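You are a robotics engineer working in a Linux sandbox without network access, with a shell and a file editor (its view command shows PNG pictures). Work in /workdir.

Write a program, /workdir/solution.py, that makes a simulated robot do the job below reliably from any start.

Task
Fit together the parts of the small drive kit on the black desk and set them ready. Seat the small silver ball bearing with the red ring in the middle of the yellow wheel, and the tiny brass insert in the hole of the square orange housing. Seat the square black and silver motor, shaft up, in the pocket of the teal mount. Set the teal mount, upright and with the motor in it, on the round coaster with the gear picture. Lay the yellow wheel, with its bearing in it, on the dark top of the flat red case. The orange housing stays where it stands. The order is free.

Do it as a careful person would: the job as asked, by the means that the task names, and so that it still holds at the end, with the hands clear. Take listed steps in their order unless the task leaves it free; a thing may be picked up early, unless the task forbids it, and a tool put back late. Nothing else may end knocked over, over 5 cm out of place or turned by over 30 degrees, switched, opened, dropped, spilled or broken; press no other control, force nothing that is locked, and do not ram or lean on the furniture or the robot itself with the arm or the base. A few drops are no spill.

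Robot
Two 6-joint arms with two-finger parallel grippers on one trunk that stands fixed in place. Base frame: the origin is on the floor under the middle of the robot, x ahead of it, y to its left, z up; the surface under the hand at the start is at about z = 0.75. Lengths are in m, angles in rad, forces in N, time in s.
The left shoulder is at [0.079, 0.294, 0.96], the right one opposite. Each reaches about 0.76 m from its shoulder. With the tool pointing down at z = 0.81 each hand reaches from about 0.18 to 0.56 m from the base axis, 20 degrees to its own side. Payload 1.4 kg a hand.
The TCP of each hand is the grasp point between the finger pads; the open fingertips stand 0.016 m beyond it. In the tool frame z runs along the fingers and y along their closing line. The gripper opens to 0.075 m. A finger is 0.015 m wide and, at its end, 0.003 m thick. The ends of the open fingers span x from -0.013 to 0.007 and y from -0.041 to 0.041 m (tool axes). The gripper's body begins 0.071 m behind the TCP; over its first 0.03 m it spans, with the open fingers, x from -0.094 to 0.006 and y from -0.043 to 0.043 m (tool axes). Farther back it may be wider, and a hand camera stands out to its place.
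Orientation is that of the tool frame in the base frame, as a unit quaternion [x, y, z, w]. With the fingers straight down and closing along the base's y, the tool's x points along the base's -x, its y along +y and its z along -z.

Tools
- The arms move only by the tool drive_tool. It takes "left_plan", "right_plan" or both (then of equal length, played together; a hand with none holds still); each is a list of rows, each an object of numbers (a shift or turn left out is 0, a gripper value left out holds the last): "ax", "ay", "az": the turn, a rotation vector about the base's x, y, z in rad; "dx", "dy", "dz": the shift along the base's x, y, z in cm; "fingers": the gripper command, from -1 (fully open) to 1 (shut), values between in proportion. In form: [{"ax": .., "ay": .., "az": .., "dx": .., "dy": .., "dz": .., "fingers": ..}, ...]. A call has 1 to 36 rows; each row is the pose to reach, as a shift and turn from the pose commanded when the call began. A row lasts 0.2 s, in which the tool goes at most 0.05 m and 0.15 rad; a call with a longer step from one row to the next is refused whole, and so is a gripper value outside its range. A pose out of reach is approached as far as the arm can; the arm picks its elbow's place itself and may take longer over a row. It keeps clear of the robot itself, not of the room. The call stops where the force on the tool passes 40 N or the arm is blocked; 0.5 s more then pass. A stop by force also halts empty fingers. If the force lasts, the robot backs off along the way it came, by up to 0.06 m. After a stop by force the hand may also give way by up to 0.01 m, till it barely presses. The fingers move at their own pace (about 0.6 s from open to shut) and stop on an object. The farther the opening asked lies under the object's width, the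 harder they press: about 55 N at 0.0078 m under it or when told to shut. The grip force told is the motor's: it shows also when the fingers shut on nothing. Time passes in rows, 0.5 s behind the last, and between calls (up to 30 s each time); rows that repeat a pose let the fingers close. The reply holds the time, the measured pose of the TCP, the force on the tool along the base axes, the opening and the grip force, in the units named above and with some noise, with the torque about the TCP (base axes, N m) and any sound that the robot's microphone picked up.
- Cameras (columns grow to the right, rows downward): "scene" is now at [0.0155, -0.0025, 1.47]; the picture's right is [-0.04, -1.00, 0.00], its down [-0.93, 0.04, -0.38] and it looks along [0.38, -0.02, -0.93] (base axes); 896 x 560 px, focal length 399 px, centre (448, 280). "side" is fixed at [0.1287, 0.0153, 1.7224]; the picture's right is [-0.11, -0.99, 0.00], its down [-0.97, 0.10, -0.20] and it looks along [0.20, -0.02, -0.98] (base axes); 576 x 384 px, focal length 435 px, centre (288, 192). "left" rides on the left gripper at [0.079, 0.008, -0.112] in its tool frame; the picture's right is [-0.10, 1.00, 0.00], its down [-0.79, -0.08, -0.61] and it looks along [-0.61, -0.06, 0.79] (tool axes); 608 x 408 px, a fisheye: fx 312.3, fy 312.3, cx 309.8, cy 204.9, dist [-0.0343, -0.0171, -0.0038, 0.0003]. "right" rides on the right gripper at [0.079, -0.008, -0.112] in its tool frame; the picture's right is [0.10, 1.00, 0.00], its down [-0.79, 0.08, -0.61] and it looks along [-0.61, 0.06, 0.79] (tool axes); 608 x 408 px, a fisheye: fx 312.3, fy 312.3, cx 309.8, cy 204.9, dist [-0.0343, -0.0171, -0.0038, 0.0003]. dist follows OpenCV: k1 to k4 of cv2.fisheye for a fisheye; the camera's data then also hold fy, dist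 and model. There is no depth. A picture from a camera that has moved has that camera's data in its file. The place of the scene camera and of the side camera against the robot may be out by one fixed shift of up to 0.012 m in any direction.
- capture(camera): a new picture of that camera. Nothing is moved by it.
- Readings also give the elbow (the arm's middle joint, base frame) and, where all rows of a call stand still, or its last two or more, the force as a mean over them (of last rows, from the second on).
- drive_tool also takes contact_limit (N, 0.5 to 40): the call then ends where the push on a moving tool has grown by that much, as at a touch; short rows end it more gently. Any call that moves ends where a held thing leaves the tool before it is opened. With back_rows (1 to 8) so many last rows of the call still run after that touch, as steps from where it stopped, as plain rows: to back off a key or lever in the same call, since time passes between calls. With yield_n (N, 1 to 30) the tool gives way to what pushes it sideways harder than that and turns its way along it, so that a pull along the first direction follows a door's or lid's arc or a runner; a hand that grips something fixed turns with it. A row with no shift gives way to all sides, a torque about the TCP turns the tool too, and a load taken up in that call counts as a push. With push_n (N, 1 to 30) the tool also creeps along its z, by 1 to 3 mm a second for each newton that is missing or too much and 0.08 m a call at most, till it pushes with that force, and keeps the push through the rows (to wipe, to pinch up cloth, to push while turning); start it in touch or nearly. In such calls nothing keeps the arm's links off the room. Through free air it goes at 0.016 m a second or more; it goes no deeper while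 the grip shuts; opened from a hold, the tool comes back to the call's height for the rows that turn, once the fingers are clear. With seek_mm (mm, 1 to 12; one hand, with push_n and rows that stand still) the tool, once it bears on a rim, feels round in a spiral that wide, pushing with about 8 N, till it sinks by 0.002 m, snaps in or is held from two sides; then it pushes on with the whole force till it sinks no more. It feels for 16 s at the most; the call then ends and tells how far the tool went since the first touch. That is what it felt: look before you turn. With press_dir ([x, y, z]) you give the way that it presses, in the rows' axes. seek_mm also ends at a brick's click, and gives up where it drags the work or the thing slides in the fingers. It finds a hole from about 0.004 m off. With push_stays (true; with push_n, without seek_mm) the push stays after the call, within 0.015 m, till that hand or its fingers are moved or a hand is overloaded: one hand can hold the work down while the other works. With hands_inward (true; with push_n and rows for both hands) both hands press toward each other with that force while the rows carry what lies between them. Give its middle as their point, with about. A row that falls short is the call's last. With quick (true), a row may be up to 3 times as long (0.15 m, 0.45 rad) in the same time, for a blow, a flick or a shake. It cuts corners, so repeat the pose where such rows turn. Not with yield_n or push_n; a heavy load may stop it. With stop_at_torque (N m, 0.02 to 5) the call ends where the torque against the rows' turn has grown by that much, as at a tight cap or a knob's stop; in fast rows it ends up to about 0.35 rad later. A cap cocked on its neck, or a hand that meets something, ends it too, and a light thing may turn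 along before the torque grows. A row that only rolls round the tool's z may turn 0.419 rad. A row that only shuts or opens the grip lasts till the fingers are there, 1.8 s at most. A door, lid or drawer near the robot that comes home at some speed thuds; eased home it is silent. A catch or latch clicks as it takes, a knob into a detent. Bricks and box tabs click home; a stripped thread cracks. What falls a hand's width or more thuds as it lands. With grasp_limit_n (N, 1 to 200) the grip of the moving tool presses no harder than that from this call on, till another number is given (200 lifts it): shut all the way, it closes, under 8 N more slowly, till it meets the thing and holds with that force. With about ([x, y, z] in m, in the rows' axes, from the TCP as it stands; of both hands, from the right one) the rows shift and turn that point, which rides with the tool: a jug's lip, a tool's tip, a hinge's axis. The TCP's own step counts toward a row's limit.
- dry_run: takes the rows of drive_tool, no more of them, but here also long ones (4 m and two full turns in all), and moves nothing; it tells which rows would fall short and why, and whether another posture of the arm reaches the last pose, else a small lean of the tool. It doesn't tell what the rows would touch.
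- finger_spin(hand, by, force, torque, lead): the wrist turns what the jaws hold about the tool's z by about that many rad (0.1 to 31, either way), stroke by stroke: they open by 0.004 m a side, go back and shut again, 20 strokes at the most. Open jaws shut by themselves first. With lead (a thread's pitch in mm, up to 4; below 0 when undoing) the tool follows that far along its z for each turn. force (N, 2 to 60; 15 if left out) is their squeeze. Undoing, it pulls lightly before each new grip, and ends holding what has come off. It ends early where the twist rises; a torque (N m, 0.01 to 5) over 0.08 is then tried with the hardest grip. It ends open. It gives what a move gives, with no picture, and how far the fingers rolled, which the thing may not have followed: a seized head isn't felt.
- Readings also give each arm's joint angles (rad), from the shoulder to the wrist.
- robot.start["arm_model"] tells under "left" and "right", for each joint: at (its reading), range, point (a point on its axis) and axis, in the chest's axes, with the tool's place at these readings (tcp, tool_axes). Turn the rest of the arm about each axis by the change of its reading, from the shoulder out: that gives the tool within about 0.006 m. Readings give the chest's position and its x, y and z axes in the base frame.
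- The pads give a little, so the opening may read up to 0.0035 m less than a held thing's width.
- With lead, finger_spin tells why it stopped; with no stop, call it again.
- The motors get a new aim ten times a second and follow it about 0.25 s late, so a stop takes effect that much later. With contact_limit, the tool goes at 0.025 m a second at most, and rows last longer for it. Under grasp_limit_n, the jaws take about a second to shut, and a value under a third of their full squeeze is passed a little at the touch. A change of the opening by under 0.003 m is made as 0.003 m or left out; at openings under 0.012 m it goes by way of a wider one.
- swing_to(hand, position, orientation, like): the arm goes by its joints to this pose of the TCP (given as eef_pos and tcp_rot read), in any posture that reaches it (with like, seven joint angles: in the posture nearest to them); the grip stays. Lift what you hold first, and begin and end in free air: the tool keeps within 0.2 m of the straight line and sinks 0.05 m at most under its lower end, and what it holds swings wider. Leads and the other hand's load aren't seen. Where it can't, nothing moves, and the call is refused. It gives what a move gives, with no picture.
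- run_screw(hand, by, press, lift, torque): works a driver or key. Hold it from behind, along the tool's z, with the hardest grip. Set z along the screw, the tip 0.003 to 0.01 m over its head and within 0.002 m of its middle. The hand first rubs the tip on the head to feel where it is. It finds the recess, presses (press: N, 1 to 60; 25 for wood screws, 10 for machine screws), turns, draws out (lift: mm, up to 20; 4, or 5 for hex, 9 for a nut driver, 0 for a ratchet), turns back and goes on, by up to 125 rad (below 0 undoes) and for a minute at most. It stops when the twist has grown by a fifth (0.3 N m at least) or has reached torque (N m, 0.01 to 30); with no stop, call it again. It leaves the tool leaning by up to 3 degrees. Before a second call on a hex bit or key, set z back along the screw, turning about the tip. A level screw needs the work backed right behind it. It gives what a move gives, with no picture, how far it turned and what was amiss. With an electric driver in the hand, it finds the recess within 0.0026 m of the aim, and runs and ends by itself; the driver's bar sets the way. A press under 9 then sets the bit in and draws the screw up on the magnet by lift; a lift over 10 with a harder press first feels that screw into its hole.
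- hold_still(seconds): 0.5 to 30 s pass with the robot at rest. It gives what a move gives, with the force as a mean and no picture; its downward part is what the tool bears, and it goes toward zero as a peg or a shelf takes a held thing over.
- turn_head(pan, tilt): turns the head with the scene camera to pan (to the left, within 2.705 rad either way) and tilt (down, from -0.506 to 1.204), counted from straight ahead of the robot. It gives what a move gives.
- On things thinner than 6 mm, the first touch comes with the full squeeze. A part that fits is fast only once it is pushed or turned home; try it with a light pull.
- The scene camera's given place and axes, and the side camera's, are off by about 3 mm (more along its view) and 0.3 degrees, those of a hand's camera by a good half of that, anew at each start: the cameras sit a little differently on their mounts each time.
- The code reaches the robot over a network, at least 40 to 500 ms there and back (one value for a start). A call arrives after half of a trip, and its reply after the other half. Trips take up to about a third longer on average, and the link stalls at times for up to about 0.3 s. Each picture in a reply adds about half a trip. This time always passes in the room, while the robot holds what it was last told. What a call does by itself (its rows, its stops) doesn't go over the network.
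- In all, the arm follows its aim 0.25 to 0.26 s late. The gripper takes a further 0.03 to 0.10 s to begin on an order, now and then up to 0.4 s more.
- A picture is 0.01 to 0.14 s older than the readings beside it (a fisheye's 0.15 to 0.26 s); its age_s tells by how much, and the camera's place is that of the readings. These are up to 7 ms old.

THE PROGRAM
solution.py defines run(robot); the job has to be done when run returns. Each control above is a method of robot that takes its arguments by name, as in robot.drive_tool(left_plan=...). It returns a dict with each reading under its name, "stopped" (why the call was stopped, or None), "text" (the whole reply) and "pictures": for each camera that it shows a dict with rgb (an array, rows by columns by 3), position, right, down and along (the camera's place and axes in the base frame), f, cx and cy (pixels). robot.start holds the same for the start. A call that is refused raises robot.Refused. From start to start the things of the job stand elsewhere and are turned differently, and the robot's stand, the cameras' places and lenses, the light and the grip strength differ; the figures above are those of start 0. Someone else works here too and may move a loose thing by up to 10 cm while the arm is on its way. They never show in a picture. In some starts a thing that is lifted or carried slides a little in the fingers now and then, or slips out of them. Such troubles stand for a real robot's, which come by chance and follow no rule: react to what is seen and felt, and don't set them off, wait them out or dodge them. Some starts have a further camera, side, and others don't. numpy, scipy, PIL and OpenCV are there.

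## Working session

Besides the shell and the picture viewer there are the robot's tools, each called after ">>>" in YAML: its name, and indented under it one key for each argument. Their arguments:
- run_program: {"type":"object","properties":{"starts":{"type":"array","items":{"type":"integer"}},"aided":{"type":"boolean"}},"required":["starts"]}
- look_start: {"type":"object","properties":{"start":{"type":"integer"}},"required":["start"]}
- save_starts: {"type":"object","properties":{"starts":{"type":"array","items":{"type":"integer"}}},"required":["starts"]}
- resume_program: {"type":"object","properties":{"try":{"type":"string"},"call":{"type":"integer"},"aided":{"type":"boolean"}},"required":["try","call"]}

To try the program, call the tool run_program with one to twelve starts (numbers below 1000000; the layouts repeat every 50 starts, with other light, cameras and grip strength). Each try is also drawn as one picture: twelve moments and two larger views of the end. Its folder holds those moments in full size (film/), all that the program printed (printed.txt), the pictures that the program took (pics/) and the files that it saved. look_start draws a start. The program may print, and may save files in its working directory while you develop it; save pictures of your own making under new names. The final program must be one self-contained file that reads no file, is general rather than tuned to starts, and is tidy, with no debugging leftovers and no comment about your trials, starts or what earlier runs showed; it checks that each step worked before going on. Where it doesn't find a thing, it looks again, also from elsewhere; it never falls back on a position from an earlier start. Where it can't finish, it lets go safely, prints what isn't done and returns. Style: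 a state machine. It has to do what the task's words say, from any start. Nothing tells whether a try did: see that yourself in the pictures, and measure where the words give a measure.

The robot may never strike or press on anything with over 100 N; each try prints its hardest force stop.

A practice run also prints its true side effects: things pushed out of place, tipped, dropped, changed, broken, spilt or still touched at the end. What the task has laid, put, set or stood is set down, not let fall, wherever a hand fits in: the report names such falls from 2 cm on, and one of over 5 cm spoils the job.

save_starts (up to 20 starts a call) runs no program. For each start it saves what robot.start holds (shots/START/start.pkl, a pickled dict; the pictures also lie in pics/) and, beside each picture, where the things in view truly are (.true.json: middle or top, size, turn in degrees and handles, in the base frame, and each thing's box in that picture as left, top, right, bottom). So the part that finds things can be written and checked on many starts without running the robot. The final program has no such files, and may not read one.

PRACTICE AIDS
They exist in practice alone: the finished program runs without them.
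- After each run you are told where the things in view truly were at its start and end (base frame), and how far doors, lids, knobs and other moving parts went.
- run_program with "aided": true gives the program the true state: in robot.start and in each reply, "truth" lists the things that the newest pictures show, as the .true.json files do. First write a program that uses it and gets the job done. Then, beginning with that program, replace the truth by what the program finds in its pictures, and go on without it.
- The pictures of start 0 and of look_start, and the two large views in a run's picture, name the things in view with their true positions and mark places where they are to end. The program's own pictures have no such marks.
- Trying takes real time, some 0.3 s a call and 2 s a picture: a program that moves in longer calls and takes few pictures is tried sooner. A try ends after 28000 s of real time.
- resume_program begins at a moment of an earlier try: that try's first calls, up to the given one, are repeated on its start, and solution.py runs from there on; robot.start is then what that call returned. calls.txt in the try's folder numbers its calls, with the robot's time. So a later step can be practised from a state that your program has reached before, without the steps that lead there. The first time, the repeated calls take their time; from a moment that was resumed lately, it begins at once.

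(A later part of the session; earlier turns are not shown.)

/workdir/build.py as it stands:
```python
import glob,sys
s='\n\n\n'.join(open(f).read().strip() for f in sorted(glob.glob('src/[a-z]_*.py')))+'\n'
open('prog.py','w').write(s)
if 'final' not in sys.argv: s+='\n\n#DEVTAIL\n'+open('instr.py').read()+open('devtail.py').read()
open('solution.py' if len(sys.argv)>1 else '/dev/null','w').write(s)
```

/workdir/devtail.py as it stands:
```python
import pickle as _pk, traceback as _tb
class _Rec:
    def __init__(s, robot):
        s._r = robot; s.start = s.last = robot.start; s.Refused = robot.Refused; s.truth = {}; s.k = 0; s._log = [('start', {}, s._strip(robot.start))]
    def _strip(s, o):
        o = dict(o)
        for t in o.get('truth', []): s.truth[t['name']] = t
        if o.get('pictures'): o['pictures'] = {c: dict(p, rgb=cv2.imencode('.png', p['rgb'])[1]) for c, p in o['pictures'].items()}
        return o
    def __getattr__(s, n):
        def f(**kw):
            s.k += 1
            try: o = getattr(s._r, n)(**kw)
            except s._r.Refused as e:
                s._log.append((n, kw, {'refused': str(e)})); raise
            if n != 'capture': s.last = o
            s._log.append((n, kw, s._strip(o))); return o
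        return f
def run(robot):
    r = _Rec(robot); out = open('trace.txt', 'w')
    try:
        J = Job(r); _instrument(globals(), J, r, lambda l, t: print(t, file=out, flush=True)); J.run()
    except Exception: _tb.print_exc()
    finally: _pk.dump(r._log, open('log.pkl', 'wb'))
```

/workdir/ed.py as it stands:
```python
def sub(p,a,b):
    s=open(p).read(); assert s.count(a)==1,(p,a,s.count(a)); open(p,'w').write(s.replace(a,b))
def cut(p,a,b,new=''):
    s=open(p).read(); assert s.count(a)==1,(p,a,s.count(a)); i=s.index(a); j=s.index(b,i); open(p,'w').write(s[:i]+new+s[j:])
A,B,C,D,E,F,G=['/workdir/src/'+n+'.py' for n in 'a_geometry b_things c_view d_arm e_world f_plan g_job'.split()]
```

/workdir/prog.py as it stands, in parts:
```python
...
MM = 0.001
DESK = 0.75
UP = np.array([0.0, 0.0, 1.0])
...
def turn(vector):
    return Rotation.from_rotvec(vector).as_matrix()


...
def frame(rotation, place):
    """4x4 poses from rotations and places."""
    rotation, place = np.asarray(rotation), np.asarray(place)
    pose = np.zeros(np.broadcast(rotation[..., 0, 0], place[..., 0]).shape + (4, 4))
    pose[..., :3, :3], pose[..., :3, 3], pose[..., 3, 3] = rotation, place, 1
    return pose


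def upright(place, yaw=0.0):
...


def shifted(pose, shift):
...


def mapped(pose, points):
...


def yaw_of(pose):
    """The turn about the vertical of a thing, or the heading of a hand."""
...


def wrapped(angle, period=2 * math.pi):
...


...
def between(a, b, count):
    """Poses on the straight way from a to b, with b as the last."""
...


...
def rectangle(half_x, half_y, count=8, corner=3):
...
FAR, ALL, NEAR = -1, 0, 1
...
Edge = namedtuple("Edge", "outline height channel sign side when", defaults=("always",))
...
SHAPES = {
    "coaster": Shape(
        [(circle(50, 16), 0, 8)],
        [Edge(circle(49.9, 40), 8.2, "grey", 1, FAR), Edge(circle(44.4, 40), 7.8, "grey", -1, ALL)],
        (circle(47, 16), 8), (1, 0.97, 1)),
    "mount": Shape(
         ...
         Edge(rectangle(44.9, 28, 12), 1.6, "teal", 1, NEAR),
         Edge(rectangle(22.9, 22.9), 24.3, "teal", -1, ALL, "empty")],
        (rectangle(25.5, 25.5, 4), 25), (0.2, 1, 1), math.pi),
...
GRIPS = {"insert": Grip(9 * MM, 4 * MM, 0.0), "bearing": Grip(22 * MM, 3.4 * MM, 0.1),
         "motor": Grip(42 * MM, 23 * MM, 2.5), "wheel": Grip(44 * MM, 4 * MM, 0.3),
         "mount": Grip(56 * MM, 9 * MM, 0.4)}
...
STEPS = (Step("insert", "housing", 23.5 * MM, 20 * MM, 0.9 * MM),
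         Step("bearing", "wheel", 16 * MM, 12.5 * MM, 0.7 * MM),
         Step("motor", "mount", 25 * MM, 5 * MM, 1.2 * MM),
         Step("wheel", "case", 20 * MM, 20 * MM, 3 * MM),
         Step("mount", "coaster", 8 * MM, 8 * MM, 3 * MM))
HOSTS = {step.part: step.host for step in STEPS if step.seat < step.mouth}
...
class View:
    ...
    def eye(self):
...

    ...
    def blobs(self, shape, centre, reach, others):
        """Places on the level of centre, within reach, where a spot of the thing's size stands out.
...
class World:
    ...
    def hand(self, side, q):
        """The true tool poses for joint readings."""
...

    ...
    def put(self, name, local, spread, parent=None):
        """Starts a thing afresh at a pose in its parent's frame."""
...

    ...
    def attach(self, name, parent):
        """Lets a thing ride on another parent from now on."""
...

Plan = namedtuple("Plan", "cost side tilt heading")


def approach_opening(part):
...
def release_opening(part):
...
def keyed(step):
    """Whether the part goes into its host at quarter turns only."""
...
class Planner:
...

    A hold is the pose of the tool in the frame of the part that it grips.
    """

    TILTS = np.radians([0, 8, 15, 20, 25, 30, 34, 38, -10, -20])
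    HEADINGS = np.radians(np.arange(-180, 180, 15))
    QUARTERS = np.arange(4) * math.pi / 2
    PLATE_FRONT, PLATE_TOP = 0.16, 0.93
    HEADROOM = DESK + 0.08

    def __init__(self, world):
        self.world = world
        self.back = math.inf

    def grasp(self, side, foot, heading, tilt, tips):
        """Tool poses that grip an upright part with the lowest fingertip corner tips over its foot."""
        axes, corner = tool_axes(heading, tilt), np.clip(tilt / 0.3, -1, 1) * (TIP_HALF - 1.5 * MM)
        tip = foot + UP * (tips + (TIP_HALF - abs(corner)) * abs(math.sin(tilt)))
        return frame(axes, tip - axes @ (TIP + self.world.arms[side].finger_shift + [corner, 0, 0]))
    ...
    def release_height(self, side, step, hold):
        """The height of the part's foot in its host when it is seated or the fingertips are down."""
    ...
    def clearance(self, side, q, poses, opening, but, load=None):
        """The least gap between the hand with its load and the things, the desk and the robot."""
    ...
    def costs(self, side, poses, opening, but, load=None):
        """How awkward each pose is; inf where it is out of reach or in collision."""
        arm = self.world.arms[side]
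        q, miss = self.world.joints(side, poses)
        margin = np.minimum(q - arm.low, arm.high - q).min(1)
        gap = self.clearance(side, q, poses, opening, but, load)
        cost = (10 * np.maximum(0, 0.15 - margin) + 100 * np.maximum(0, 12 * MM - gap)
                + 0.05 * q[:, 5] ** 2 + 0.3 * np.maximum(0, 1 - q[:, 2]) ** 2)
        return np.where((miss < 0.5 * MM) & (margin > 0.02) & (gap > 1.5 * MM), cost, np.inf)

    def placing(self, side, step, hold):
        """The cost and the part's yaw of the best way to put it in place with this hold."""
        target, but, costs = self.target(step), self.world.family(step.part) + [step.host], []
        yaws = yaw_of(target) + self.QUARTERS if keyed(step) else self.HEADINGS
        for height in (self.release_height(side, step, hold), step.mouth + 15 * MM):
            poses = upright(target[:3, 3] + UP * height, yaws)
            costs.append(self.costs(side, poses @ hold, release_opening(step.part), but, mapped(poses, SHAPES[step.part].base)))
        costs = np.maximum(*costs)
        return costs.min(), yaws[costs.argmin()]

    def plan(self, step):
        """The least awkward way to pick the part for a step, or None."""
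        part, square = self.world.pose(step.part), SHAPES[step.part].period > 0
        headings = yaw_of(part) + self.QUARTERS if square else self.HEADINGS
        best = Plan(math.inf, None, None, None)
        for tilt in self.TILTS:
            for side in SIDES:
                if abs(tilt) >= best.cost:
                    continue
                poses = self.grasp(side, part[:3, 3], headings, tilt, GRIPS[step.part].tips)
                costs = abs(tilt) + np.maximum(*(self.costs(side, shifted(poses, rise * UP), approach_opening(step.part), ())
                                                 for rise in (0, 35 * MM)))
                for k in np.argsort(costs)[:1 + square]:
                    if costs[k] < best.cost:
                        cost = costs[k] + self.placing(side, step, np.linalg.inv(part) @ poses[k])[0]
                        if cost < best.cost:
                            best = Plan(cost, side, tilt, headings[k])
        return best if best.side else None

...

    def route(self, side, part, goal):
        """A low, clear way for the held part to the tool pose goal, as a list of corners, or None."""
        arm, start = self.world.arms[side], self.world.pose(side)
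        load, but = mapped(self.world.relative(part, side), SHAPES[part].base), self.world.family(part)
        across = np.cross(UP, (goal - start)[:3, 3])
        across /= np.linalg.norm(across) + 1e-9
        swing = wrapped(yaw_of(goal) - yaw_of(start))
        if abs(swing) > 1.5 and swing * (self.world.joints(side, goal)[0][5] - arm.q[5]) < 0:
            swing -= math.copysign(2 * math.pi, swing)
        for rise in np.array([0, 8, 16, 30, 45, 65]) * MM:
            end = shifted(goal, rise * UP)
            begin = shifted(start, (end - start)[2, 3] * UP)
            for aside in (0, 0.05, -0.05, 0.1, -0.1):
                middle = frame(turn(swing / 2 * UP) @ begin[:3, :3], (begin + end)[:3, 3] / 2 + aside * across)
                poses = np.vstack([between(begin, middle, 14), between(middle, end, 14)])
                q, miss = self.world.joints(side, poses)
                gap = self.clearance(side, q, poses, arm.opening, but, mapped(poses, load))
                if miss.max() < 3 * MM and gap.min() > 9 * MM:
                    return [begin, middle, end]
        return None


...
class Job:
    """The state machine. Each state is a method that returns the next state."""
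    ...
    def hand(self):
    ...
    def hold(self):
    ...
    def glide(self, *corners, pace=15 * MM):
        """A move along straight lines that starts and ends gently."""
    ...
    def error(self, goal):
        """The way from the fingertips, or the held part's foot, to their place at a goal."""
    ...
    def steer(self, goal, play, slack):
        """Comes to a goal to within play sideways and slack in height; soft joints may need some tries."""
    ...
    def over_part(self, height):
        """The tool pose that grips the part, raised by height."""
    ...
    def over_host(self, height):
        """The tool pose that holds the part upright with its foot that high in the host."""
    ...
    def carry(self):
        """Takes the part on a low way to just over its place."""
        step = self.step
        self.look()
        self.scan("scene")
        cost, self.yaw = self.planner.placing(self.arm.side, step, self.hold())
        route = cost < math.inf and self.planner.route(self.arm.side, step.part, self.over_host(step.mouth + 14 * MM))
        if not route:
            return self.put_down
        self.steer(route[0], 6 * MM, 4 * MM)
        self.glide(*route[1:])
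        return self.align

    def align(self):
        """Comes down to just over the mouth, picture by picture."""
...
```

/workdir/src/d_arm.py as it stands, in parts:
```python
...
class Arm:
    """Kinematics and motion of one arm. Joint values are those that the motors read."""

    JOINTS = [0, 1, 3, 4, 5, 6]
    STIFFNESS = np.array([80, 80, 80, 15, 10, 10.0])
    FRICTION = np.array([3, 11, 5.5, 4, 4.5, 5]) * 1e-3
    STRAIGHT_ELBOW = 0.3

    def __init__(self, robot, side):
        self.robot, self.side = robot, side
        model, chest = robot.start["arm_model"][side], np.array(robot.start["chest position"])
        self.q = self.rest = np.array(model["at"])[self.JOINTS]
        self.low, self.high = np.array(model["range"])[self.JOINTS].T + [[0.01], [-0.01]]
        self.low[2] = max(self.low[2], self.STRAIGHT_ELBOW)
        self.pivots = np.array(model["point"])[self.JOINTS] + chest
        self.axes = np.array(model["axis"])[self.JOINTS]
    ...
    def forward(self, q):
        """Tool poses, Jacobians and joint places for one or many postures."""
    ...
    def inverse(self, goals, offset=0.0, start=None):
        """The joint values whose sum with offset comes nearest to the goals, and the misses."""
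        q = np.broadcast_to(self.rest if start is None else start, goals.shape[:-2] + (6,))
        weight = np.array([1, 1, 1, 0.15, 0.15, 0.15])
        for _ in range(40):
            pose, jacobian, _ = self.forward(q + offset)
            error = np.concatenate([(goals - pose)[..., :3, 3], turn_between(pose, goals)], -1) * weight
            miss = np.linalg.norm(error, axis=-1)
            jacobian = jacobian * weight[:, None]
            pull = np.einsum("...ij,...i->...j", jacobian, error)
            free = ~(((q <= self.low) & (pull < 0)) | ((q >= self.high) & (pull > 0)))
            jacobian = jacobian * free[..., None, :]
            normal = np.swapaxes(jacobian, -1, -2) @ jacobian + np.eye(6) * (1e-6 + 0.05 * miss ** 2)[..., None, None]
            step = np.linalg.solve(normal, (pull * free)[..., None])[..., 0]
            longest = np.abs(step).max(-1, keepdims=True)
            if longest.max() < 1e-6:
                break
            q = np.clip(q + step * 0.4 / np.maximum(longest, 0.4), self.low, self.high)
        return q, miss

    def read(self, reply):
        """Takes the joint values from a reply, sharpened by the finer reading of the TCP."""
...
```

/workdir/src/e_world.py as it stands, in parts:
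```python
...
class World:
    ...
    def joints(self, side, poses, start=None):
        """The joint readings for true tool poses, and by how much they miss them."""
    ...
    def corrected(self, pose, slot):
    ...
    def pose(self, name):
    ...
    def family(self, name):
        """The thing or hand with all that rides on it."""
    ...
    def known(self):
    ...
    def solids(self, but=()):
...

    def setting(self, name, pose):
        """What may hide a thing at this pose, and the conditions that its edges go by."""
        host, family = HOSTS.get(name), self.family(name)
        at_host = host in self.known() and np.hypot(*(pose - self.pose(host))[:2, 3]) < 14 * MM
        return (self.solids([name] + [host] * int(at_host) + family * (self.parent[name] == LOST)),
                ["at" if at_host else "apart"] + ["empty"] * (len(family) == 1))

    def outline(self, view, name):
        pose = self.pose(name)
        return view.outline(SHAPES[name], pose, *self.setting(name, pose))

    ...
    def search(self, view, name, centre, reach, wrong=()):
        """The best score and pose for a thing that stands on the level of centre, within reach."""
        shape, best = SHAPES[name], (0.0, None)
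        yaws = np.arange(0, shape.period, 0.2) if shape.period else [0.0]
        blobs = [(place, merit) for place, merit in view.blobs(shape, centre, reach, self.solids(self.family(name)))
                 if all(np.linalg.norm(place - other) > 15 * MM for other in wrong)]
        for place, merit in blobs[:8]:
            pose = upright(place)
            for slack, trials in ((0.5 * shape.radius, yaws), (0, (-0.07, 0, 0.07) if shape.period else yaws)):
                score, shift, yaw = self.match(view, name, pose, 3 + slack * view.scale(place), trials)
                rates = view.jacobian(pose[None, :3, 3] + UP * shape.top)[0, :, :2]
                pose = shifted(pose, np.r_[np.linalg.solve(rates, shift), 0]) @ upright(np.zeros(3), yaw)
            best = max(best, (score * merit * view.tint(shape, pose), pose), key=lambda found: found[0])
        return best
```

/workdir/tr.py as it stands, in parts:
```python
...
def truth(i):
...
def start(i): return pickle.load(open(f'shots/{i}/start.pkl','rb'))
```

```bash
cd /workdir && cp -r src src_015 && cat > p1.py <<'EOF'
from ed import *
# 1, 2
sub(D,"    STRAIGHT_ELBOW = 0.3\n","    STRAIGHT_ELBOW = 0.42\n")
cut(D,"            jacobian = jacobian * weight[:, None]\n","            longest =",'''            rates, damping = np.swapaxes(jacobian, -1, -2) * weight, (1e-6 + 0.05 * miss ** 2)[..., None, None]
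            for _ in range(2):
                normal = rates @ np.swapaxes(rates, -1, -2) + damping * np.eye(6)
                step = np.linalg.solve(normal, rates @ error[..., None])[..., 0]
                rates = rates * np.where(step < 0, q > self.low, q < self.high)[..., None]
''')
sub(F,"+ 0.05 * q[:, 5] ** 2 + 0.3 * np.maximum(0, 1 - q[:, 2]) ** 2)","+ 0.05 * q[:, 5] ** 2 + 3 * np.maximum(0, 0.95 - q[:, 2]) ** 2)")
sub(F,"(margin > 0.02) & (gap > 1.5 * MM), cost, np.inf)","(margin > 0.02) & (q[:, 2] > self.BENT_ELBOW) & (gap > 1.5 * MM), cost, np.inf)")
sub(F,"    HEADROOM = DESK + 0.08\n","    HEADROOM = DESK + 0.08\n    BENT_ELBOW = 0.55\n")
# 3
cut(F,"        swing = wrapped(yaw_of(goal) - yaw_of(start))\n","        for rise in np.array",'''        change = self.world.joints(side, goal)[0] - arm.q
        swing = change[0] - change[5] + wrapped(yaw_of(goal) - yaw_of(start) - change[0] + change[5])
''')
# 4
sub(B,'Edge(rectangle(22.9, 22.9), 24.3, "teal", -1, ALL, "empty")','Edge(rectangle(22.9, 22.9), 24.3, "teal", -1, ALL)')
cut(E,"    def setting(self, name, pose):","    def outline(self, view, name):",'''    def obstacles(self, name, place):
        """The solids that may hide a thing whose foot is at this place, and whether it is at its host."""
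        but, host = self.family(name), HOSTS.get(name)
        at_host = host in self.known() and np.linalg.norm((place - self.pose(host)[:3, 3]) * [1, 1, 0]) < 14 * MM
        return [(solid, pose) for solid, pose in self.solids(but + [host] * int(at_host))
                if mapped(pose, solid.corners)[:, 2].max() > place[2] + 4 * MM], at_host

    def setting(self, name, pose):
        """What may hide a thing at this pose, its riders included, and the conditions that its edges go by."""
        others, at_host = self.obstacles(name, pose[:3, 3])
        riders = [(solid, pose @ self.corrected(self.local[rider], self.slots[rider]))
                  for rider in SHAPES if self.parent[rider] == name for solid in SHAPES[rider].solids]
        return others + riders, ["at" if at_host else "apart"] + ["empty"] * (not riders)

''')
sub(E,"view.blobs(shape, centre, reach, self.solids(self.family(name)))","view.blobs(shape, centre, reach, self.obstacles(name, centre)[0])")
EOF
python p1.py && python build.py && cat t6.py | head -40; ls runs | tail -12; cat t_search.py | head -50
```

```text
from prog import *; from tr import *; from t_search import TN,R; import time,sys
for i in range(40):
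    r=R(); r.start=start(i); J=Job(r); T=truth(i); W=J.world
    if any(TN[n] not in T for n in SHAPES if n!='insert'): print(i,'missing'); continue
    for n in SHAPES:
        if TN[n] in T: W.put(n,upright([*T[TN[n]]['centre'][:2],.75],np.radians(T[TN[n]]['yaw'])),[0]*6)
    J.planner.back=max(W.pose(n)[0,3] for n in W.local)+.045; out=[]; t0=time.time()
    for s in STEPS:
        if s.part not in W.local: out.append(' '*22); continue
        p=J.planner.plan(s)
        out.append(f'{s.part[:3]} '+(f'{p.side[0]} {np.degrees(p.tilt):3.0f} {np.degrees(wrapped(p.pick)):4.0f} {np.degrees(wrapped(p.place)):4.0f} {p.cost:.1f}' if p else 'NONE             '))
        W.put(s.part,upright([0,0,s.seat]),[0]*6,s.host)
    print(i,' | '.join(out),f'{time.time()-t0:.1f}s')
010_start0
011_start0
012_start0
012_start6
013_start0
014_start0
015_start1
015_start2
015_start3
015_start4
015_start5
015_start7
import sys,time,pickle; from prog import *; from tr import *
TN={'wheel':'idler wheel','housing':'sensor housing','mount':'motor mount','coaster':'coaster','case':'memory card case','bearing':'ball bearing','insert':'threaded insert','motor':'stepper motor'}
class R: pass
def test(st,cam,pic,T,label):
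    r=R(); r.start=st; W=World({h:Arm(r,h) for h in SIDES}); v=View(cam,pic); W.aim_camera(v); t0=time.time(); out=[]
    for n in SHAPES:
        p=W.search(v,n,(0.45,0.0),0.36); t=T.get(TN[n])
        if p is None: out.append(f'{n[:4]} ----- '+('?' if t is None else '!')); continue
        W.put(n,p,[.02,.02,0,0,0,.1])
        e=np.hypot(*(p[:2,3]-t['centre'][:2]))*1000 if t else -1
        ey=np.degrees(wrapped(yaw_of(p)-np.radians(t['yaw']),SHAPES[n].period)) if t and SHAPES[n].period else 0
        out.append(f'{n[:4]} {W.last_score:.2f} {e:.0f}'+(f'/{ey:.0f}' if abs(ey)>6 else '')+('**' if e>20 else ''))
    seen=W.observe(v)
    print(label,' | '.join(out),f'{time.time()-t0:.1f}s',[n for n in W.local if not seen.get(n)])
if __name__=='__main__':
  for s in (3,5,10,16,23,29):
    L=pickle.load(open(f'runs/005_start{s}/log.pkl','rb'))
    for e in L:
        if e['kind']=='cap' and e['c'] in('scene','side'): test(L[0]['o'],e['c'],e['o']['pictures'][e['c']],{t['name']:t for t in e['o']['truth']},f"{s} {e['c']}")
```

```bash
cd /workdir && export OMP_NUM_THREADS=1 OPENBLAS_NUM_THREADS=1 && cat > t6.py <<'EOF'
from prog import *; from tr import *; from t_search import TN,R; import time,sys
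for i in range(int(sys.argv[1]),int(sys.argv[2])):
    r=R(); r.start=start(i); J=Job(r); T=truth(i); W=J.world
    if any(TN[n] not in T for n in SHAPES if n!='insert'): print(i,'missing'); continue
    for n in SHAPES:
        if TN[n] in T: W.put(n,upright([*T[TN[n]]['centre'][:2],.75],np.radians(T[TN[n]]['yaw'])),[0]*6)
    J.planner.back=max(W.pose(n)[0,3] for n in W.local)+.045; out=[]; t0=time.time()
    for s in STEPS:
        if s.part not in W.local: out.append(' '*22); continue
        p=J.planner.plan(s); x=''
        if p:
            J.step,J.plan,J.arm=s,p,J.arms[p.side]
            J.arm.q=W.joints(p.side,J.over_part(0))[0]; e0=J.arm.q[2]; W.attach(s.part,p.side); J.arm.opening=GRIPS[s.part].width
            J.arm.q=W.joints(p.side,shifted(J.hand(),14*MM*UP))[0]
            c,J.yaw=J.planner.placing(p.side,s,J.hold()); g=J.over_host(s.mouth+14*MM); rt=J.planner.route(p.side,s.part,g)
            x=f' e{min(e0,W.joints(p.side,g)[0][2]):.2f} '+(f'r{(rt[2]-g)[2,3]*1000:.0f}' if rt else 'NOROUTE')
        out.append(f'{s.part[:3]} '+(f'{p.side[0]}{np.degrees(p.tilt):3.0f} c{p.cost:.1f}' if p else 'NONE    ')+x)
        W.put(s.part,upright([0,0,s.seat]),[0]*6,s.host)
    print(i,' | '.join(out),f'{time.time()-t0:.1f}s',flush=True)
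EOF
(timeout 550 python t6.py 0 20 > /tmp/o1 2>&1 & timeout 550 python t6.py 20 40 > /tmp/o2 2>&1; wait); cat /tmp/o1 /tmp/o2
```

```text
0 ins l  0 c0.2 e0.92 r0 | bea l  0 c0.2 e1.30 r0 | mot r  0 c0.2 e1.52 r0 | whe l 38 c0.8 e1.71 r0 | mou r 15 c0.6 e0.85 r0 2.4s
1                        | bea l  0 c0.2 e1.73 r0 | mot r  0 c0.3 e1.04 r0 | whe l 38 c0.8 e1.53 r0 | mou r  0 c0.6 e0.79 r0 1.9s
2                        | bea l  0 c0.2 e0.92 r0 | mot r 15 c0.5 e0.87 r0 | whe l 38 c0.8 e0.95 r0 | mou r 30 c0.8 e0.91 r8 2.7s
3 ins l  0 c0.2 e1.28 r0 | bea l  0 c0.2 e1.77 r0 | mot r  0 c0.2 e1.56 r0 | whe l 34 c0.8 e1.73 r0 | mou r  0 c0.3 e0.93 r0 1.8s
4 ins l  0 c0.4 e0.77 NOROUTE | bea l  0 c0.2 e1.27 r0 | mot r  8 c0.4 e0.81 r0 | whe l 34 c0.8 e0.86 r0 | mou r 34 c0.9 e0.88 r8 3.6s
5 ins l 25 c0.6 e1.02 r0 | bea l  0 c0.2 e1.05 r0 | mot r  0 c0.2 e1.08 r0 | whe l 34 c0.8 e1.05 r0 | mou r 34 c0.9 e0.88 r8 3.0s
6 ins l  0 c0.1 e1.60 r0 | bea l  0 c0.2 e1.49 r0 | mot r  0 c0.2 e1.87 r0 | whe l 34 c0.8 e1.64 r0 | mou r  0 c0.3 e1.12 r0 1.8s
7                        | bea l  0 c0.2 e1.44 r0 | mot r  0 c0.2 e1.52 r0 | whe l 34 c0.9 e1.67 r0 | mou l  0 c0.3 e0.95 NOROUTE 1.9s
8 ins l  0 c0.2 e1.79 r0 | bea l  0 c0.2 e1.67 r0 | mot r  0 c0.2 e1.08 r0 | whe l 34 c0.8 e1.71 r0 | mou l-10 c0.6 e0.91 NOROUTE 2.6s
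9 ins l  0 c0.3 e1.46 NOROUTE | bea l  0 c0.2 e1.58 r0 | mot r  0 c0.2 e1.72 r0 | whe l 34 c0.8 e1.78 r0 | mou r  0 c0.4 e1.02 r0 2.4s
10 ins l  0 c0.2 e0.88 r0 | bea l  0 c0.2 e1.50 r0 | mot r  0 c0.2 e1.32 r0 | whe l 34 c0.8 e1.34 r0 | mou l 25 c0.7 e0.94 r0 2.5s
11                        | bea l  0 c0.3 e1.01 r0 | mot r  0 c0.2 e1.05 r0 | whe l 34 c0.8 e0.99 r0 | mou r-10 c0.6 e0.92 r0 1.8s
12 ins l  0 c0.2 e0.90 r0 | bea r  0 c0.2 e0.94 r0 | mot r  0 c0.2 e1.37 r0 | whe l 34 c0.8 e1.18 r0 | mou r 30 c0.9 e1.43 r0 2.5s
13 ins l  0 c0.7 e1.39 r0 | bea l  0 c0.2 e1.68 r0 | mot r  0 c0.2 e1.63 r0 | whe l 34 c0.8 e1.76 r0 | mou l  0 c0.3 e0.92 r0 2.3s
14 ins l  0 c0.2 e1.63 r0 | bea l  0 c0.2 e1.28 r0 | mot r  0 c0.2 e1.04 r0 | whe l 34 c0.8 e1.30 r0 | mou r 25 c0.7 e0.92 r0 2.5s
15 ins l  0 c0.2 e0.89 r0 | bea l  0 c0.3 e0.99 NOROUTE | mot r  0 c0.3 e1.16 r0 | whe l 38 c0.9 e0.88 r0 | mou r 30 c0.8 e0.91 r0 3.1s
16 ins l  0 c0.2 e1.75 r0 | bea l  0 c0.2 e1.44 r0 | mot r  0 c0.3 e1.42 r0 | whe l 34 c0.8 e1.63 r0 | mou r 15 c0.5 e0.86 r0 2.3s
17 ins l  0 c0.1 e1.84 r0 | bea l  0 c0.2 e1.83 r0 | mot r  0 c0.2 e1.53 r0 | whe l 34 c0.8 e1.76 r0 | mou l  0 c0.4 e0.88 r0 1.7s
18                        | bea l  8 c0.3 e0.83 r0 | mot r  0 c0.2 e1.15 r0 | whe l 34 c0.8 e0.95 r0 | mou r 20 c0.6 e0.98 r0 2.1s
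19 ins r  0 c0.2 e0.92 r0 | bea l  0 c0.3 e0.89 NOROUTE | mot r  0 c0.3 e0.83 r0 | whe l 38 c0.9 e0.84 r0 | mou r 30 c0.8 e0.92 r0 3.3s
20 ins l  0 c0.3 e0.86 r0 | bea l 20 c0.5 e1.05 r0 | mot r  0 c0.3 e0.90 r0 | whe l  0 c0.5 e0.73 NOROUTE | mou l 38 c0.9 e1.09 r0 3.1s
21 ins l  0 c0.2 e0.91 r0 | bea l 34 c0.8 e1.48 r0 | mot r  0 c0.2 e1.04 r0 | whe l 34 c0.8 e1.17 r0 | mou r 25 c0.7 e1.09 r0 3.2s
22 ins l  0 c0.3 e0.95 r0 | bea l 20 c0.6 e0.80 r0 | mot r  0 c0.2 e1.62 r0 | whe l 38 c0.8 e1.04 r0 | mou r 30 c0.8 e0.91 r0 2.9s
23 ins l  0 c0.2 e0.90 r0 | bea l  0 c0.2 e1.23 r0 | mot r  0 c0.3 e1.48 r0 | whe l 34 c0.8 e1.23 r0 | mou r 25 c0.7 e1.09 r0 2.6s
24 ins r  0 c0.1 e1.04 r0 | bea l  0 c0.2 e0.93 r0 | mot r  0 c0.2 e1.14 r0 | whe l 38 c0.8 e1.10 r0 | mou r 25 c0.7 e0.88 r0 2.3s
25 ins l  0 c0.2 e0.93 r0 | bea l  0 c0.2 e1.08 r0 | mot r  0 c0.2 e1.41 r0 | whe l 34 c0.8 e1.40 r0 | mou l 25 c0.7 e0.97 r0 2.4s
26                        | bea l  0 c0.2 e1.01 r0 | mot r  0 c0.4 e0.88 r0 | whe l 38 c0.8 e1.18 r0 | mou l 38 c0.9 e0.85 r0 2.6s
27 ins l  0 c0.3 e0.84 NOROUTE | bea l 25 c0.6 e1.02 r0 | mot r  0 c0.2 e1.02 r0 | whe l 34 c0.8 e1.05 r0 | mou r 25 c0.8 e1.01 r0 3.5s
28                        | bea l  0 c0.3 e0.88 NOROUTE | mot r  0 c0.3 e0.97 r0 | whe l 34 c0.8 e0.99 r0 | mou r 34 c0.9 e0.88 r0 3.0s
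29 ins l  0 c0.2 e0.94 r0 | bea l  0 c0.2 e1.11 r0 | mot r  0 c0.2 e1.45 r0 | whe l 34 c0.8 e1.29 r0 | mou r  0 c0.4 e0.96 r0 2.0s
30 ins l  0 c0.1 e1.21 r0 | bea l  0 c0.2 e1.54 r0 | mot r  0 c0.2 e1.92 r0 | whe l 34 c0.8 e1.37 r0 | mou r  0 c0.3 e1.17 r0 1.9s
31 ins l  0 c0.1 e1.16 r0 | bea l  0 c0.2 e1.22 r0 | mot r  0 c0.2 e1.27 r0 | whe l 34 c0.8 e1.28 r0 | mou r  0 c0.4 e0.90 r0 1.8s
32 ins l  0 c0.2 e0.97 r0 | bea l  0 c0.2 e1.30 r0 | mot r  0 c0.2 e1.33 r0 | whe l 34 c0.8 e1.29 r0 | mou r 25 c0.7 e0.92 r0 2.4s
33                        | bea l  0 c0.2 e1.52 r0 | mot r  0 c0.3 e1.50 r0 | whe l 34 c0.8 e1.82 r0 | mou r  0 c0.3 e1.04 r0 1.6s
34 ins r  0 c0.2 e0.90 r0 | bea l  0 c0.2 e1.58 r0 | mot r  0 c0.2 e2.12 r0 | whe r 38 c0.8 e0.98 r0 | mou r  0 c0.3 e1.42 r0 1.9s
35 ins l  0 c0.2 e1.16 r0 | bea l  0 c0.2 e1.15 r0 | mot r  0 c0.2 e1.26 r0 | whe l 34 c0.8 e1.26 r0 | mou r 25 c0.7 e0.92 r0 2.3s
36                        | bea l  0 c0.2 e1.54 r0 | mot r  8 c0.4 e1.57 r0 | whe l 34 c0.8 e1.85 r0 | mou l  0 c0.3 e1.01 r0 1.6s
37                        | bea r 20 c0.5 e1.05 r0 | mot r  8 c0.4 e0.95 r0 | whe l 38 c0.9 e0.90 r0 | mou r 30 c0.8 e0.92 r0 2.9s
38                        | bea l  0 c0.2 e0.88 r0 | mot r 20 c0.6 e1.01 r0 | whe l 34 c0.8 e0.85 r0 | mou r 30 c0.8 e0.92 r0 2.3s
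39 ins l  0 c0.3 e1.26 r0 | bea l  0 c0.2 e1.23 r0 | mot r  0 c0.2 e1.68 r0 | whe l 34 c0.9 e1.46 r0 | mou r  0 c0.3 e0.92 r0 2.0s
```

```bash
cd /workdir && export OMP_NUM_THREADS=1 OPENBLAS_NUM_THREADS=1 && cat > t9.py <<'EOF'
from prog import *; from tr import *; from t_search import TN,R; import time,sys
np.set_printoptions(precision=2,suppress=True,linewidth=200)
for i,part in ((4,'insert'),(7,'mount'),(8,'mount'),(9,'insert'),(15,'bearing'),(19,'bearing'),(20,'wheel'),(27,'insert'),(28,'bearing')):
    r=R(); r.start=start(i); J=Job(r); T=truth(i); W=J.world
    for n in SHAPES:
        if TN[n] in T: W.put(n,upright([*T[TN[n]]['centre'][:2],.75],np.radians(T[TN[n]]['yaw'])),[0]*6)
    J.planner.back=max(W.pose(n)[0,3] for n in W.local)+.045
    for s in STEPS:
        if s.part not in W.local: continue
        if s.part==part:
            p=J.planner.plan(s)
            J.step,J.plan,J.arm=s,p,J.arms[p.side]
            J.arm.q=W.joints(p.side,J.over_part(0))[0]; W.attach(s.part,p.side); J.arm.opening=GRIPS[s.part].width
            J.arm.q=W.joints(p.side,shifted(J.hand(),14*MM*UP))[0]
            c,J.yaw=J.planner.placing(p.side,s,J.hold()); g=J.over_host(s.mouth+14*MM)
            print(i,part,J.hand()[:3,3],round(np.degrees(yaw_of(J.hand()))),J.arm.q,'->',g[:3,3],round(np.degrees(yaw_of(g))),W.joints(p.side,g)[0],'back',J.planner.back)
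            oc=J.planner.clearance; oj=W.joints; out=[]
            def j(*a):
                q,m=oj(*a)
                if m.ndim: out.append(f'{m.max()*1000:.0f}')
                return q,m
            def c(*a):
                g=oc(*a); out[-1]+=f'/{g.min()*1000:.0f}@{g.argmin()}'; return g
            W.joints=j; J.planner.clearance=c; J.planner.route(p.side,s.part,g); print('    ',' '.join(out[::5]),'|',' '.join(out[:5])); break
        W.put(s.part,upright([0,0,s.seat]),[0]*6,s.host)
EOF
timeout 500 python t9.py
```

```text
4 insert [0.42 0.17 0.78] -15 [0.34 0.79 1.53 0.83 1.57 0.08] -> [0.5  0.01 0.81] 76 [0.51 1.13 0.77 1.24 1.57 1.83] back 0.675
     183/14@23 183/22@22 183/30@20 183/44@18 183/54@27 183/65@27 | 183/14@23 178/14@24 189/14@23 173/14@25 195/12@13
7 mount [ 0.29 -0.1   0.79] -101 [ 1.1   1.09  0.93  1.12  1.57 -0.66] -> [0.44 0.02 0.8 ] 15 [0.56 1.06 0.95 1.13 1.57 0.82] back 0.5840000000000001
     224/14@15 224/22@13 224/27@9 224/28@9 225/30@27 226/30@27 | 224/14@15 220/14@13 231/11@9 216/12@14 236/4@9
8 mount [0.38 0.   0.79] 32 [0.61 0.93 1.27 1.   1.41 1.16] -> [0.5  0.03 0.8 ] -135 [ 0.69  1.11  0.91  1.11  1.74 -1.66] back 0.5840000000000001
     207/-10@20 207/-10@20 207/-10@20 207/-10@20 207/-10@20 207/-10@20 | 207/-10@20 200/7@20 213/-27@20 193/11@9 219/-41@20
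9 insert [0.38 0.14 0.78] 60 [0.35 0.59 1.88 0.67 1.57 1.4 ] -> [0.38 0.08 0.81] -35 [ 0.59  0.77  1.46  0.91  1.57 -0.02] back 0.562
     174/14@12 174/22@7 174/30@4 174/44@0 174/59@0 174/66@12 | 174/14@12 173/14@22 175/14@20 172/-32@13 175/14@23
15 bearing [0.49 0.02 0.78] 75 [0.49 1.08 0.98 1.09 1.57 1.8 ] -> [0.41 0.08 0.8 ] -35 [ 0.57  0.86  1.33  0.96  1.57 -0.04] back 0.6880000000000001
     192/14@20 192/22@18 192/30@15 192/40@1 192/55@0 192/67@0 | 192/14@20 202/10@9 183/14@21 212/1@16 173/14@23
19 bearing [0.52 0.06 0.78] -135 [ 0.57  1.13  0.87  1.14  1.57 -1.78] -> [0.38 0.12 0.8 ] -26 [0.5  0.71 1.6  0.83 1.57 0.05] back 0.6890000000000001
     180/14@23 180/22@21 180/30@19 180/43@22 180/55@22 180/75@17 | 180/14@23 185/14@23 174/14@23 191/9@15 169/14@24
20 wheel [0.44 0.2  0.78] -15 [ 0.25  0.83  1.45  0.86  1.57 -0.01] -> [0.57 0.2  0.8 ] -112 [ 0.29  1.16  0.73  1.25  1.57 -1.67] back 0.645
     148/-9@22 148/-9@22 148/-9@22 148/-9@22 148/-9@22 148/-9@22 | 148/-9@22 140/-10@22 156/-8@22 132/-11@22 163/-7@22
27 insert [0.51 0.04 0.78] -135 [ 0.62  1.16  0.82  1.16  1.57 -1.74] -> [0.44 0.07 0.81] -36 [ 0.55  1.01  1.02  1.12  1.57 -0.08] back 0.669
     202/14@20 203/22@17 203/30@14 203/36@4 204/37@4 206/38@4 | 202/14@20 207/14@23 198/14@22 212/12@11 193/14@24
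28 bearing [0.54 0.12 0.78] 75 [0.27 1.14 0.86 1.14 1.57 1.57] -> [0.36 0.16 0.8 ] -30 [ 0.45  0.6   1.8   0.75  1.57 -0.07] back 0.671
     170/12@8 170/18@7 170/26@5 170/40@8 170/51@4 170/56@0 | 170/12@8 181/6@9 158/14@24 192/6@6 146/14@24
```

```bash
cd /workdir && export OMP_NUM_THREADS=1 OPENBLAS_NUM_THREADS=1 && cat > p2.py <<'EOF'
from ed import *
s=open(F).read(); i=s.index("    def placing(self, side, step, hold):"); j=s.index("    def plan(self, step):")
s=s[:i]+'''    def placings(self, side, step, hold):
        """The costs and the part's yaws of the ways to put it in place with this hold, best first."""
        target, but, costs = self.target(step), self.world.family(step.part) + [step.host], []
        yaws = yaw_of(target) + self.QUARTERS if keyed(step) else self.HEADINGS
        for height in (self.release_height(side, step, hold), step.mouth + self.ABOVE):
            poses = upright(target[:3, 3] + UP * height, yaws)
            costs.append(self.costs(side, poses @ hold, release_opening(step.part), but, mapped(poses, SHAPES[step.part].base)))
        return sorted(zip(np.maximum(*costs), yaws))

    def route(self, side, part, hold, start, goal):
        """A low, clear way for the held part between two tool poses, as a list of corners, or None."""
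        load, but = mapped(np.linalg.inv(hold), SHAPES[part].base), self.world.family(part)
        across = np.cross(UP, (goal - start)[:3, 3])
        across /= np.linalg.norm(across) + 1e-9
        first, last = self.world.joints(side, np.array([start, goal]))[0]
        swing = self.world.arms[side].forward(first)[1][5] @ (last - first)
        swing += wrapped(yaw_of(goal) - yaw_of(start) - swing)
        for rise in np.array([0, 8, 16, 30, 45, 65]) * MM:
            end = shifted(goal, rise * UP)
            begin = shifted(start, (end - start)[2, 3] * UP)
            for aside in (0, 0.05, -0.05, 0.1, -0.1):
                middle = frame(turn(swing / 2 * UP) @ begin[:3, :3], (begin + end)[:3, 3] / 2 + aside * across)
                poses = np.vstack([between(begin, middle, 14), between(middle, end, 14)])
                q, miss = self.world.joints(side, poses)
                gap = self.clearance(side, q, poses, GRIPS[part].width, but, mapped(poses, load))
                if miss.max() < 1 * MM and q[:, 2].min() > self.BENT_ELBOW and gap.min() > 9 * MM:
                    return [begin, middle, end]
        return None

    def way(self, side, step, hold, start, budget=math.inf):
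        """The best way to take the part from the tool pose start to its place, if it costs less than budget."""
        for cost, yaw in self.placings(side, step, hold)[:3]:
            goal = upright(self.target(step)[:3, 3] + UP * (step.mouth + self.ABOVE), yaw) @ hold
            corners = cost < budget and self.route(side, step.part, hold, start, goal)
            if corners:
                return Way(cost, yaw, corners)
        return None

'''+s[j:]
s=s[:s.index("    def route(self, side, part, goal):")].rstrip()+"\n"
open(F,'w').write(s)
cut(F,"                    if costs[k] < best.cost:\n","        return best if",'''                    hold, budget = np.linalg.inv(part) @ poses[k], best.cost - costs[k] if costs[k] < best.cost else 0
                    way = budget and self.way(side, step, hold, poses[k], budget)
                    if way:
                        best = Plan(costs[k] + way.cost, side, tilt, headings[k])
''')
sub(F,'Plan = namedtuple("Plan", "cost side tilt heading")\n','Plan = namedtuple("Plan", "cost side tilt heading")\nWay = namedtuple("Way", "cost yaw corners")\n')
sub(F,"    BENT_ELBOW = 0.55\n","    BENT_ELBOW = 0.55\n    ABOVE = 14 * MM\n")
cut(G,"        cost, self.yaw = self.planner.placing(","        return self.align\n\n    def align",'''        way = self.planner.way(self.arm.side, self.step, self.hold(), self.hand())
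        if not way:
            return self.put_down
        self.yaw = way.yaw
        self.steer(way.corners[0], 6 * MM, 4 * MM)
        self.glide(*way.corners[1:])
''')
sub(G,'''just over its place."""
        step = self.step
''','''just over its place."""
''')
s=open('t6.py').read()
s=s.replace("c,J.yaw=J.planner.placing(p.side,s,J.hold()); g=J.over_host(s.mouth+14*MM); rt=J.planner.route(p.side,s.part,g)","w=J.planner.way(p.side,s,J.hold(),J.hand()); J.yaw=w.yaw; g=J.over_host(s.mouth+14*MM); rt=w.corners").replace("f' e{min","f' h{np.degrees(wrapped(p.heading)):.0f}>{np.degrees(yaw_of(g)):.0f} e{min")
open('t6.py','w').write(s)
EOF
python p2.py && python build.py && (timeout 550 python t6.py 0 20 > /tmp/o1 2>&1 & timeout 550 python t6.py 20 40 > /tmp/o2 2>&1; wait); cat /tmp/o1 /tmp/o2 | sed 's/  */ /g; s/ r0//g'
```

```text
0 ins l 0 c0.2 h-30>-27 e0.92 | bea l 0 c0.2 h-30>-31 e1.30 | mot r 0 c0.2 h51>-7 e1.52 | whe l 38 c0.8 h-45>-7 e1.71 | mou r 15 c0.6 h83>0 e0.85 3.3s
1 | bea l 0 c0.2 h-15>-22 e1.73 | mot r 0 c0.3 h111>57 e1.04 | whe l 38 c0.8 h-45>-8 e1.53 | mou r 0 c0.6 h-33>-75 e0.79 1.9s
2 | bea l 0 c0.2 h-90>-28 e0.92 | mot r 15 c0.5 h58>2 e0.87 | whe l 38 c0.8 h-15>-7 e0.95 | mou r 30 c0.8 h92>15 e0.91 r8 3.4s
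3 ins l 0 c0.2 h-30>-37 e1.28 | bea l 0 c0.2 h0>-40 e1.77 | mot r 0 c0.2 h11>82 e1.56 | whe l 34 c0.8 h-90>-1 e1.73 | mou r 0 c0.3 h-8>-15 e0.93 2.0s
4 ins l 0 c0.4 h-15>76 e0.77 | bea l 0 c0.2 h-15>-24 e1.27 | mot r 8 c0.4 h1>70 e0.81 | whe l 34 c0.8 h-30>2 e0.86 | mou r 34 c0.9 h70>30 e0.88 r8 3.3s
5 ins l 25 c0.6 h0>-43 e1.02 | bea l 0 c0.2 h0>-23 e1.05 | mot r 0 c0.2 h9>-4 e1.08 | whe l 34 c0.8 h-45>0 e1.05 | mou r 34 c0.9 h-4>30 e0.88 r8 3.2s
6 ins l 0 c0.1 h-30>-43 e1.60 | bea l 0 c0.2 h-15>-35 e1.49 | mot r 0 c0.2 h57>79 e1.87 | whe l 34 c0.8 h-60>1 e1.64 | mou r 0 c0.3 h79>30 e1.12 1.9s
7 | bea l 0 c0.2 h-15>-42 e1.44 | mot r 0 c0.2 h6>79 e1.52 | whe l 34 c0.9 h-75>5 e1.67 | mou l 0 c0.3 h-101>15 e0.95 1.6s
8 ins l 0 c0.2 h-60>-45 e1.79 | bea l 0 c0.2 h-15>-14 e1.67 | mot r 0 c0.2 h17>32 e1.08 | whe l 34 c0.8 h0>-3 e1.71 | mou l-10 c0.6 h32>-135 e0.91 2.3s
9 ins l 0 c0.3 h60>-35 e1.46 | bea l 0 c0.2 h-15>-47 e1.58 | mot r 0 c0.2 h46>43 e1.72 | whe l 34 c0.8 h-90>0 e1.78 | mou r 0 c0.4 h-47>75 e1.02 2.1s
10 ins l 0 c0.2 h15>-22 e0.88 | bea l 0 c0.2 h30>-19 e1.50 | mot r 0 c0.2 h55>31 e1.32 | whe l 34 c0.8 h-30>-4 e1.34 | mou l 25 c0.7 h-59>-30 e0.94 2.6s
11 | bea l 0 c0.3 h75>-10 e1.01 | mot r 0 c0.2 h69>74 e1.05 | whe l 34 c0.8 h0>5 e0.99 | mou r-10 c0.6 h-16>-90 e0.92 2.0s
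12 ins l 0 c0.2 h-30>17 e0.90 | bea r 0 c0.2 h15>8 e0.94 | mot r 0 c0.2 h2>-9 e1.37 | whe l 34 c0.8 h-60>-2 e1.18 | mou r 30 c0.9 h81>0 e1.43 2.6s
13 ins l 0 c0.7 h15>-45 e1.39 | bea l 0 c0.2 h-15>-30 e1.68 | mot r 0 c0.2 h32>115 e1.63 | whe l 34 c0.8 h-45>-3 e1.76 | mou l 0 c0.3 h-65>15 e0.92 2.4s
14 ins l 0 c0.2 h-45>-39 e1.63 | bea l 0 c0.2 h0>-48 e1.28 | mot r 0 c0.2 h6>23 e1.04 | whe l 34 c0.8 h-60>-4 e1.30 | mou r 25 c0.7 h23>30 e0.92 2.6s
15 ins l 0 c0.2 h-75>-67 e0.89 | bea l 0 c0.3 h75>-35 e0.99 | mot r 0 c0.3 h116>-25 e1.16 | whe l 38 c0.9 h-15>-11 e0.88 | mou r 30 c0.8 h65>30 e0.91 2.7s
16 ins l 0 c0.2 h-15>-52 e1.75 | bea l 0 c0.2 h-30>-27 e1.44 | mot r 0 c0.3 h118>52 e1.42 | whe l 34 c0.8 h-45>-4 e1.63 | mou r 15 c0.5 h52>60 e0.86 3.2s
17 ins l 0 c0.1 h-15>-47 e1.84 | bea l 0 c0.2 h0>-27 e1.83 | mot r 0 c0.2 h19>50 e1.53 | whe l 34 c0.8 h-60>6 e1.76 | mou l 0 c0.4 h-40>45 e0.88 1.7s
18 | bea l 8 c0.3 h0>-14 e0.83 | mot r 0 c0.2 h-24>-3 e1.15 | whe l 34 c0.8 h-30>-3 e0.95 | mou r 20 c0.6 h-3>30 e0.98 2.1s
19 ins r 0 c0.2 h-30>48 e0.92 | bea l 0 c0.3 h-135>-26 e0.89 | mot r 0 c0.3 h-26>-7 e0.83 | whe l 38 c0.9 h-15>-8 e0.84 | mou r 30 c0.8 h83>30 e0.92 2.9s
20 ins l 0 c0.3 h45>-30 e0.86 | bea l 20 c0.5 h-15>-21 e1.05 | mot r 0 c0.3 h-40>36 e0.90 | whe l 0 c0.5 h-15>-112 e0.73 | mou l 38 c0.9 h-54>-15 e1.09 2.6s
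21 ins l 0 c0.2 h-15>-98 e0.91 | bea l 34 c0.8 h0>-34 e1.48 | mot r 0 c0.2 h25>71 e1.04 | whe l 34 c0.8 h-45>3 e1.17 | mou r 25 c0.7 h71>-0 e1.09 3.8s
22 ins l 0 c0.3 h-120>-31 e0.95 | bea l 20 c0.6 h-45>-31 e0.80 | mot r 0 c0.2 h54>73 e1.62 | whe l 38 c0.8 h-15>-20 e1.04 | mou r 30 c0.8 h73>15 e0.91 3.2s
23 ins l 0 c0.2 h-90>-49 e0.90 | bea l 0 c0.2 h-30>-38 e1.23 | mot r 0 c0.3 h102>70 e1.48 | whe l 34 c0.8 h-30>-0 e1.23 | mou r 25 c0.7 h-20>0 e1.09 3.0s
24 ins r 0 c0.1 h45>47 e1.04 | bea l 0 c0.2 h-90>-28 e0.93 | mot r 0 c0.2 h41>26 e1.14 | whe l 38 c0.8 h-15>-9 e1.10 | mou r 25 c0.7 h26>30 e0.88 2.3s
25 ins l 0 c0.2 h-30>-83 e0.93 | bea l 0 c0.2 h-30>-28 e1.08 | mot r 0 c0.2 h40>10 e1.41 | whe l 34 c0.8 h-15>-5 e1.40 | mou l 25 c0.7 h10>-30 e0.97 2.7s
26 | bea l 0 c0.2 h-75>-19 e1.01 | mot r 0 c0.4 h-79>30 e0.88 | whe l 38 c0.8 h-15>-8 e1.18 | mou l 38 c0.9 h-60>-30 e0.85 2.7s
27 ins l 0 c0.3 h-135>-36 e0.84 | bea l 25 c0.6 h0>-18 e1.02 | mot r 0 c0.2 h62>51 e1.02 | whe l 34 c0.8 h-45>-2 e1.05 | mou r 25 c0.8 h-39>30 e1.01 3.0s
28 | bea l 0 c0.3 h75>-30 e0.88 | mot r 0 c0.3 h89>73 e0.97 | whe l 34 c0.8 h-15>2 e0.99 | mou r 34 c0.9 h-17>30 e0.88 2.8s
29 ins l 0 c0.2 h-75>-29 e0.94 | bea l 0 c0.2 h-15>-26 e1.11 | mot r 0 c0.2 h-23>44 e1.45 | whe l 34 c0.8 h-45>3 e1.29 | mou r 0 c0.4 h-46>75 e0.88 2.2s
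30 ins l 0 c0.1 h-30>-56 e1.21 | bea l 0 c0.2 h-45>-34 e1.54 | mot r 0 c0.2 h2>32 e1.92 | whe l 34 c0.8 h-75>3 e1.37 | mou r 0 c0.3 h32>30 e1.17 2.0s
31 ins l 0 c0.1 h-15>-40 e1.16 | bea l 0 c0.2 h-15>-20 e1.22 | mot r 0 c0.2 h46>16 e1.27 | whe l 34 c0.8 h-30>1 e1.28 | mou r 0 c0.4 h106>90 e0.90 1.9s
32 ins l 0 c0.2 h45>-31 e0.97 | bea l 0 c0.2 h-30>-20 e1.30 | mot r 0 c0.2 h27>85 e1.33 | whe l 34 c0.8 h-45>3 e1.29 | mou r 25 c0.7 h-5>30 e0.92 2.5s
33 | bea l 0 c0.2 h-45>-40 e1.52 | mot r 0 c0.3 h101>64 e1.50 | whe l 34 c0.8 h-60>-1 e1.82 | mou r 0 c0.3 h-26>45 e1.04 1.7s
34 ins r 0 c0.2 h0>54 e0.90 | bea l 0 c0.2 h-15>-47 e1.58 | mot r 0 c0.2 h-6>68 e2.12 | whe r 38 c0.8 h75>7 e0.98 | mou r 0 c0.3 h68>30 e1.42 2.1s
35 ins l 0 c0.2 h-30>-38 e1.16 | bea l 0 c0.2 h-30>-24 e1.15 | mot r 0 c0.2 h51>17 e1.26 | whe l 34 c0.8 h-15>-1 e1.26 | mou r 25 c0.7 h17>30 e0.92 2.4s
36 | bea l 0 c0.2 h30>-24 e1.54 | mot r 8 c0.4 h33>28 e1.57 | whe l 34 c0.8 h-60>-2 e1.85 | mou l 0 c0.3 h28>-30 e1.01 1.7s
37 | bea r 20 c0.5 h45>45 e1.05 | mot r 8 c0.4 h65>56 e0.95 | whe l 38 c0.9 h-45>-21 e0.90 | mou r 30 c0.8 h56>30 e0.92 2.6s
38 | bea l 0 c0.2 h-105>-19 e0.88 | mot r 20 c0.6 h-12>-28 e1.01 | whe l 34 c0.8 h-45>0 e0.85 | mou r 30 c0.8 h62>30 e0.92 2.3s
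39 ins l 0 c0.3 h-105>-36 e1.26 | bea l 0 c0.2 h-15>-45 e1.23 | mot r 0 c0.2 h46>48 e1.68 | whe l 34 c0.9 h-75>6 e1.46 | mou r 0 c0.3 h48>45 e0.92 2.1s
```

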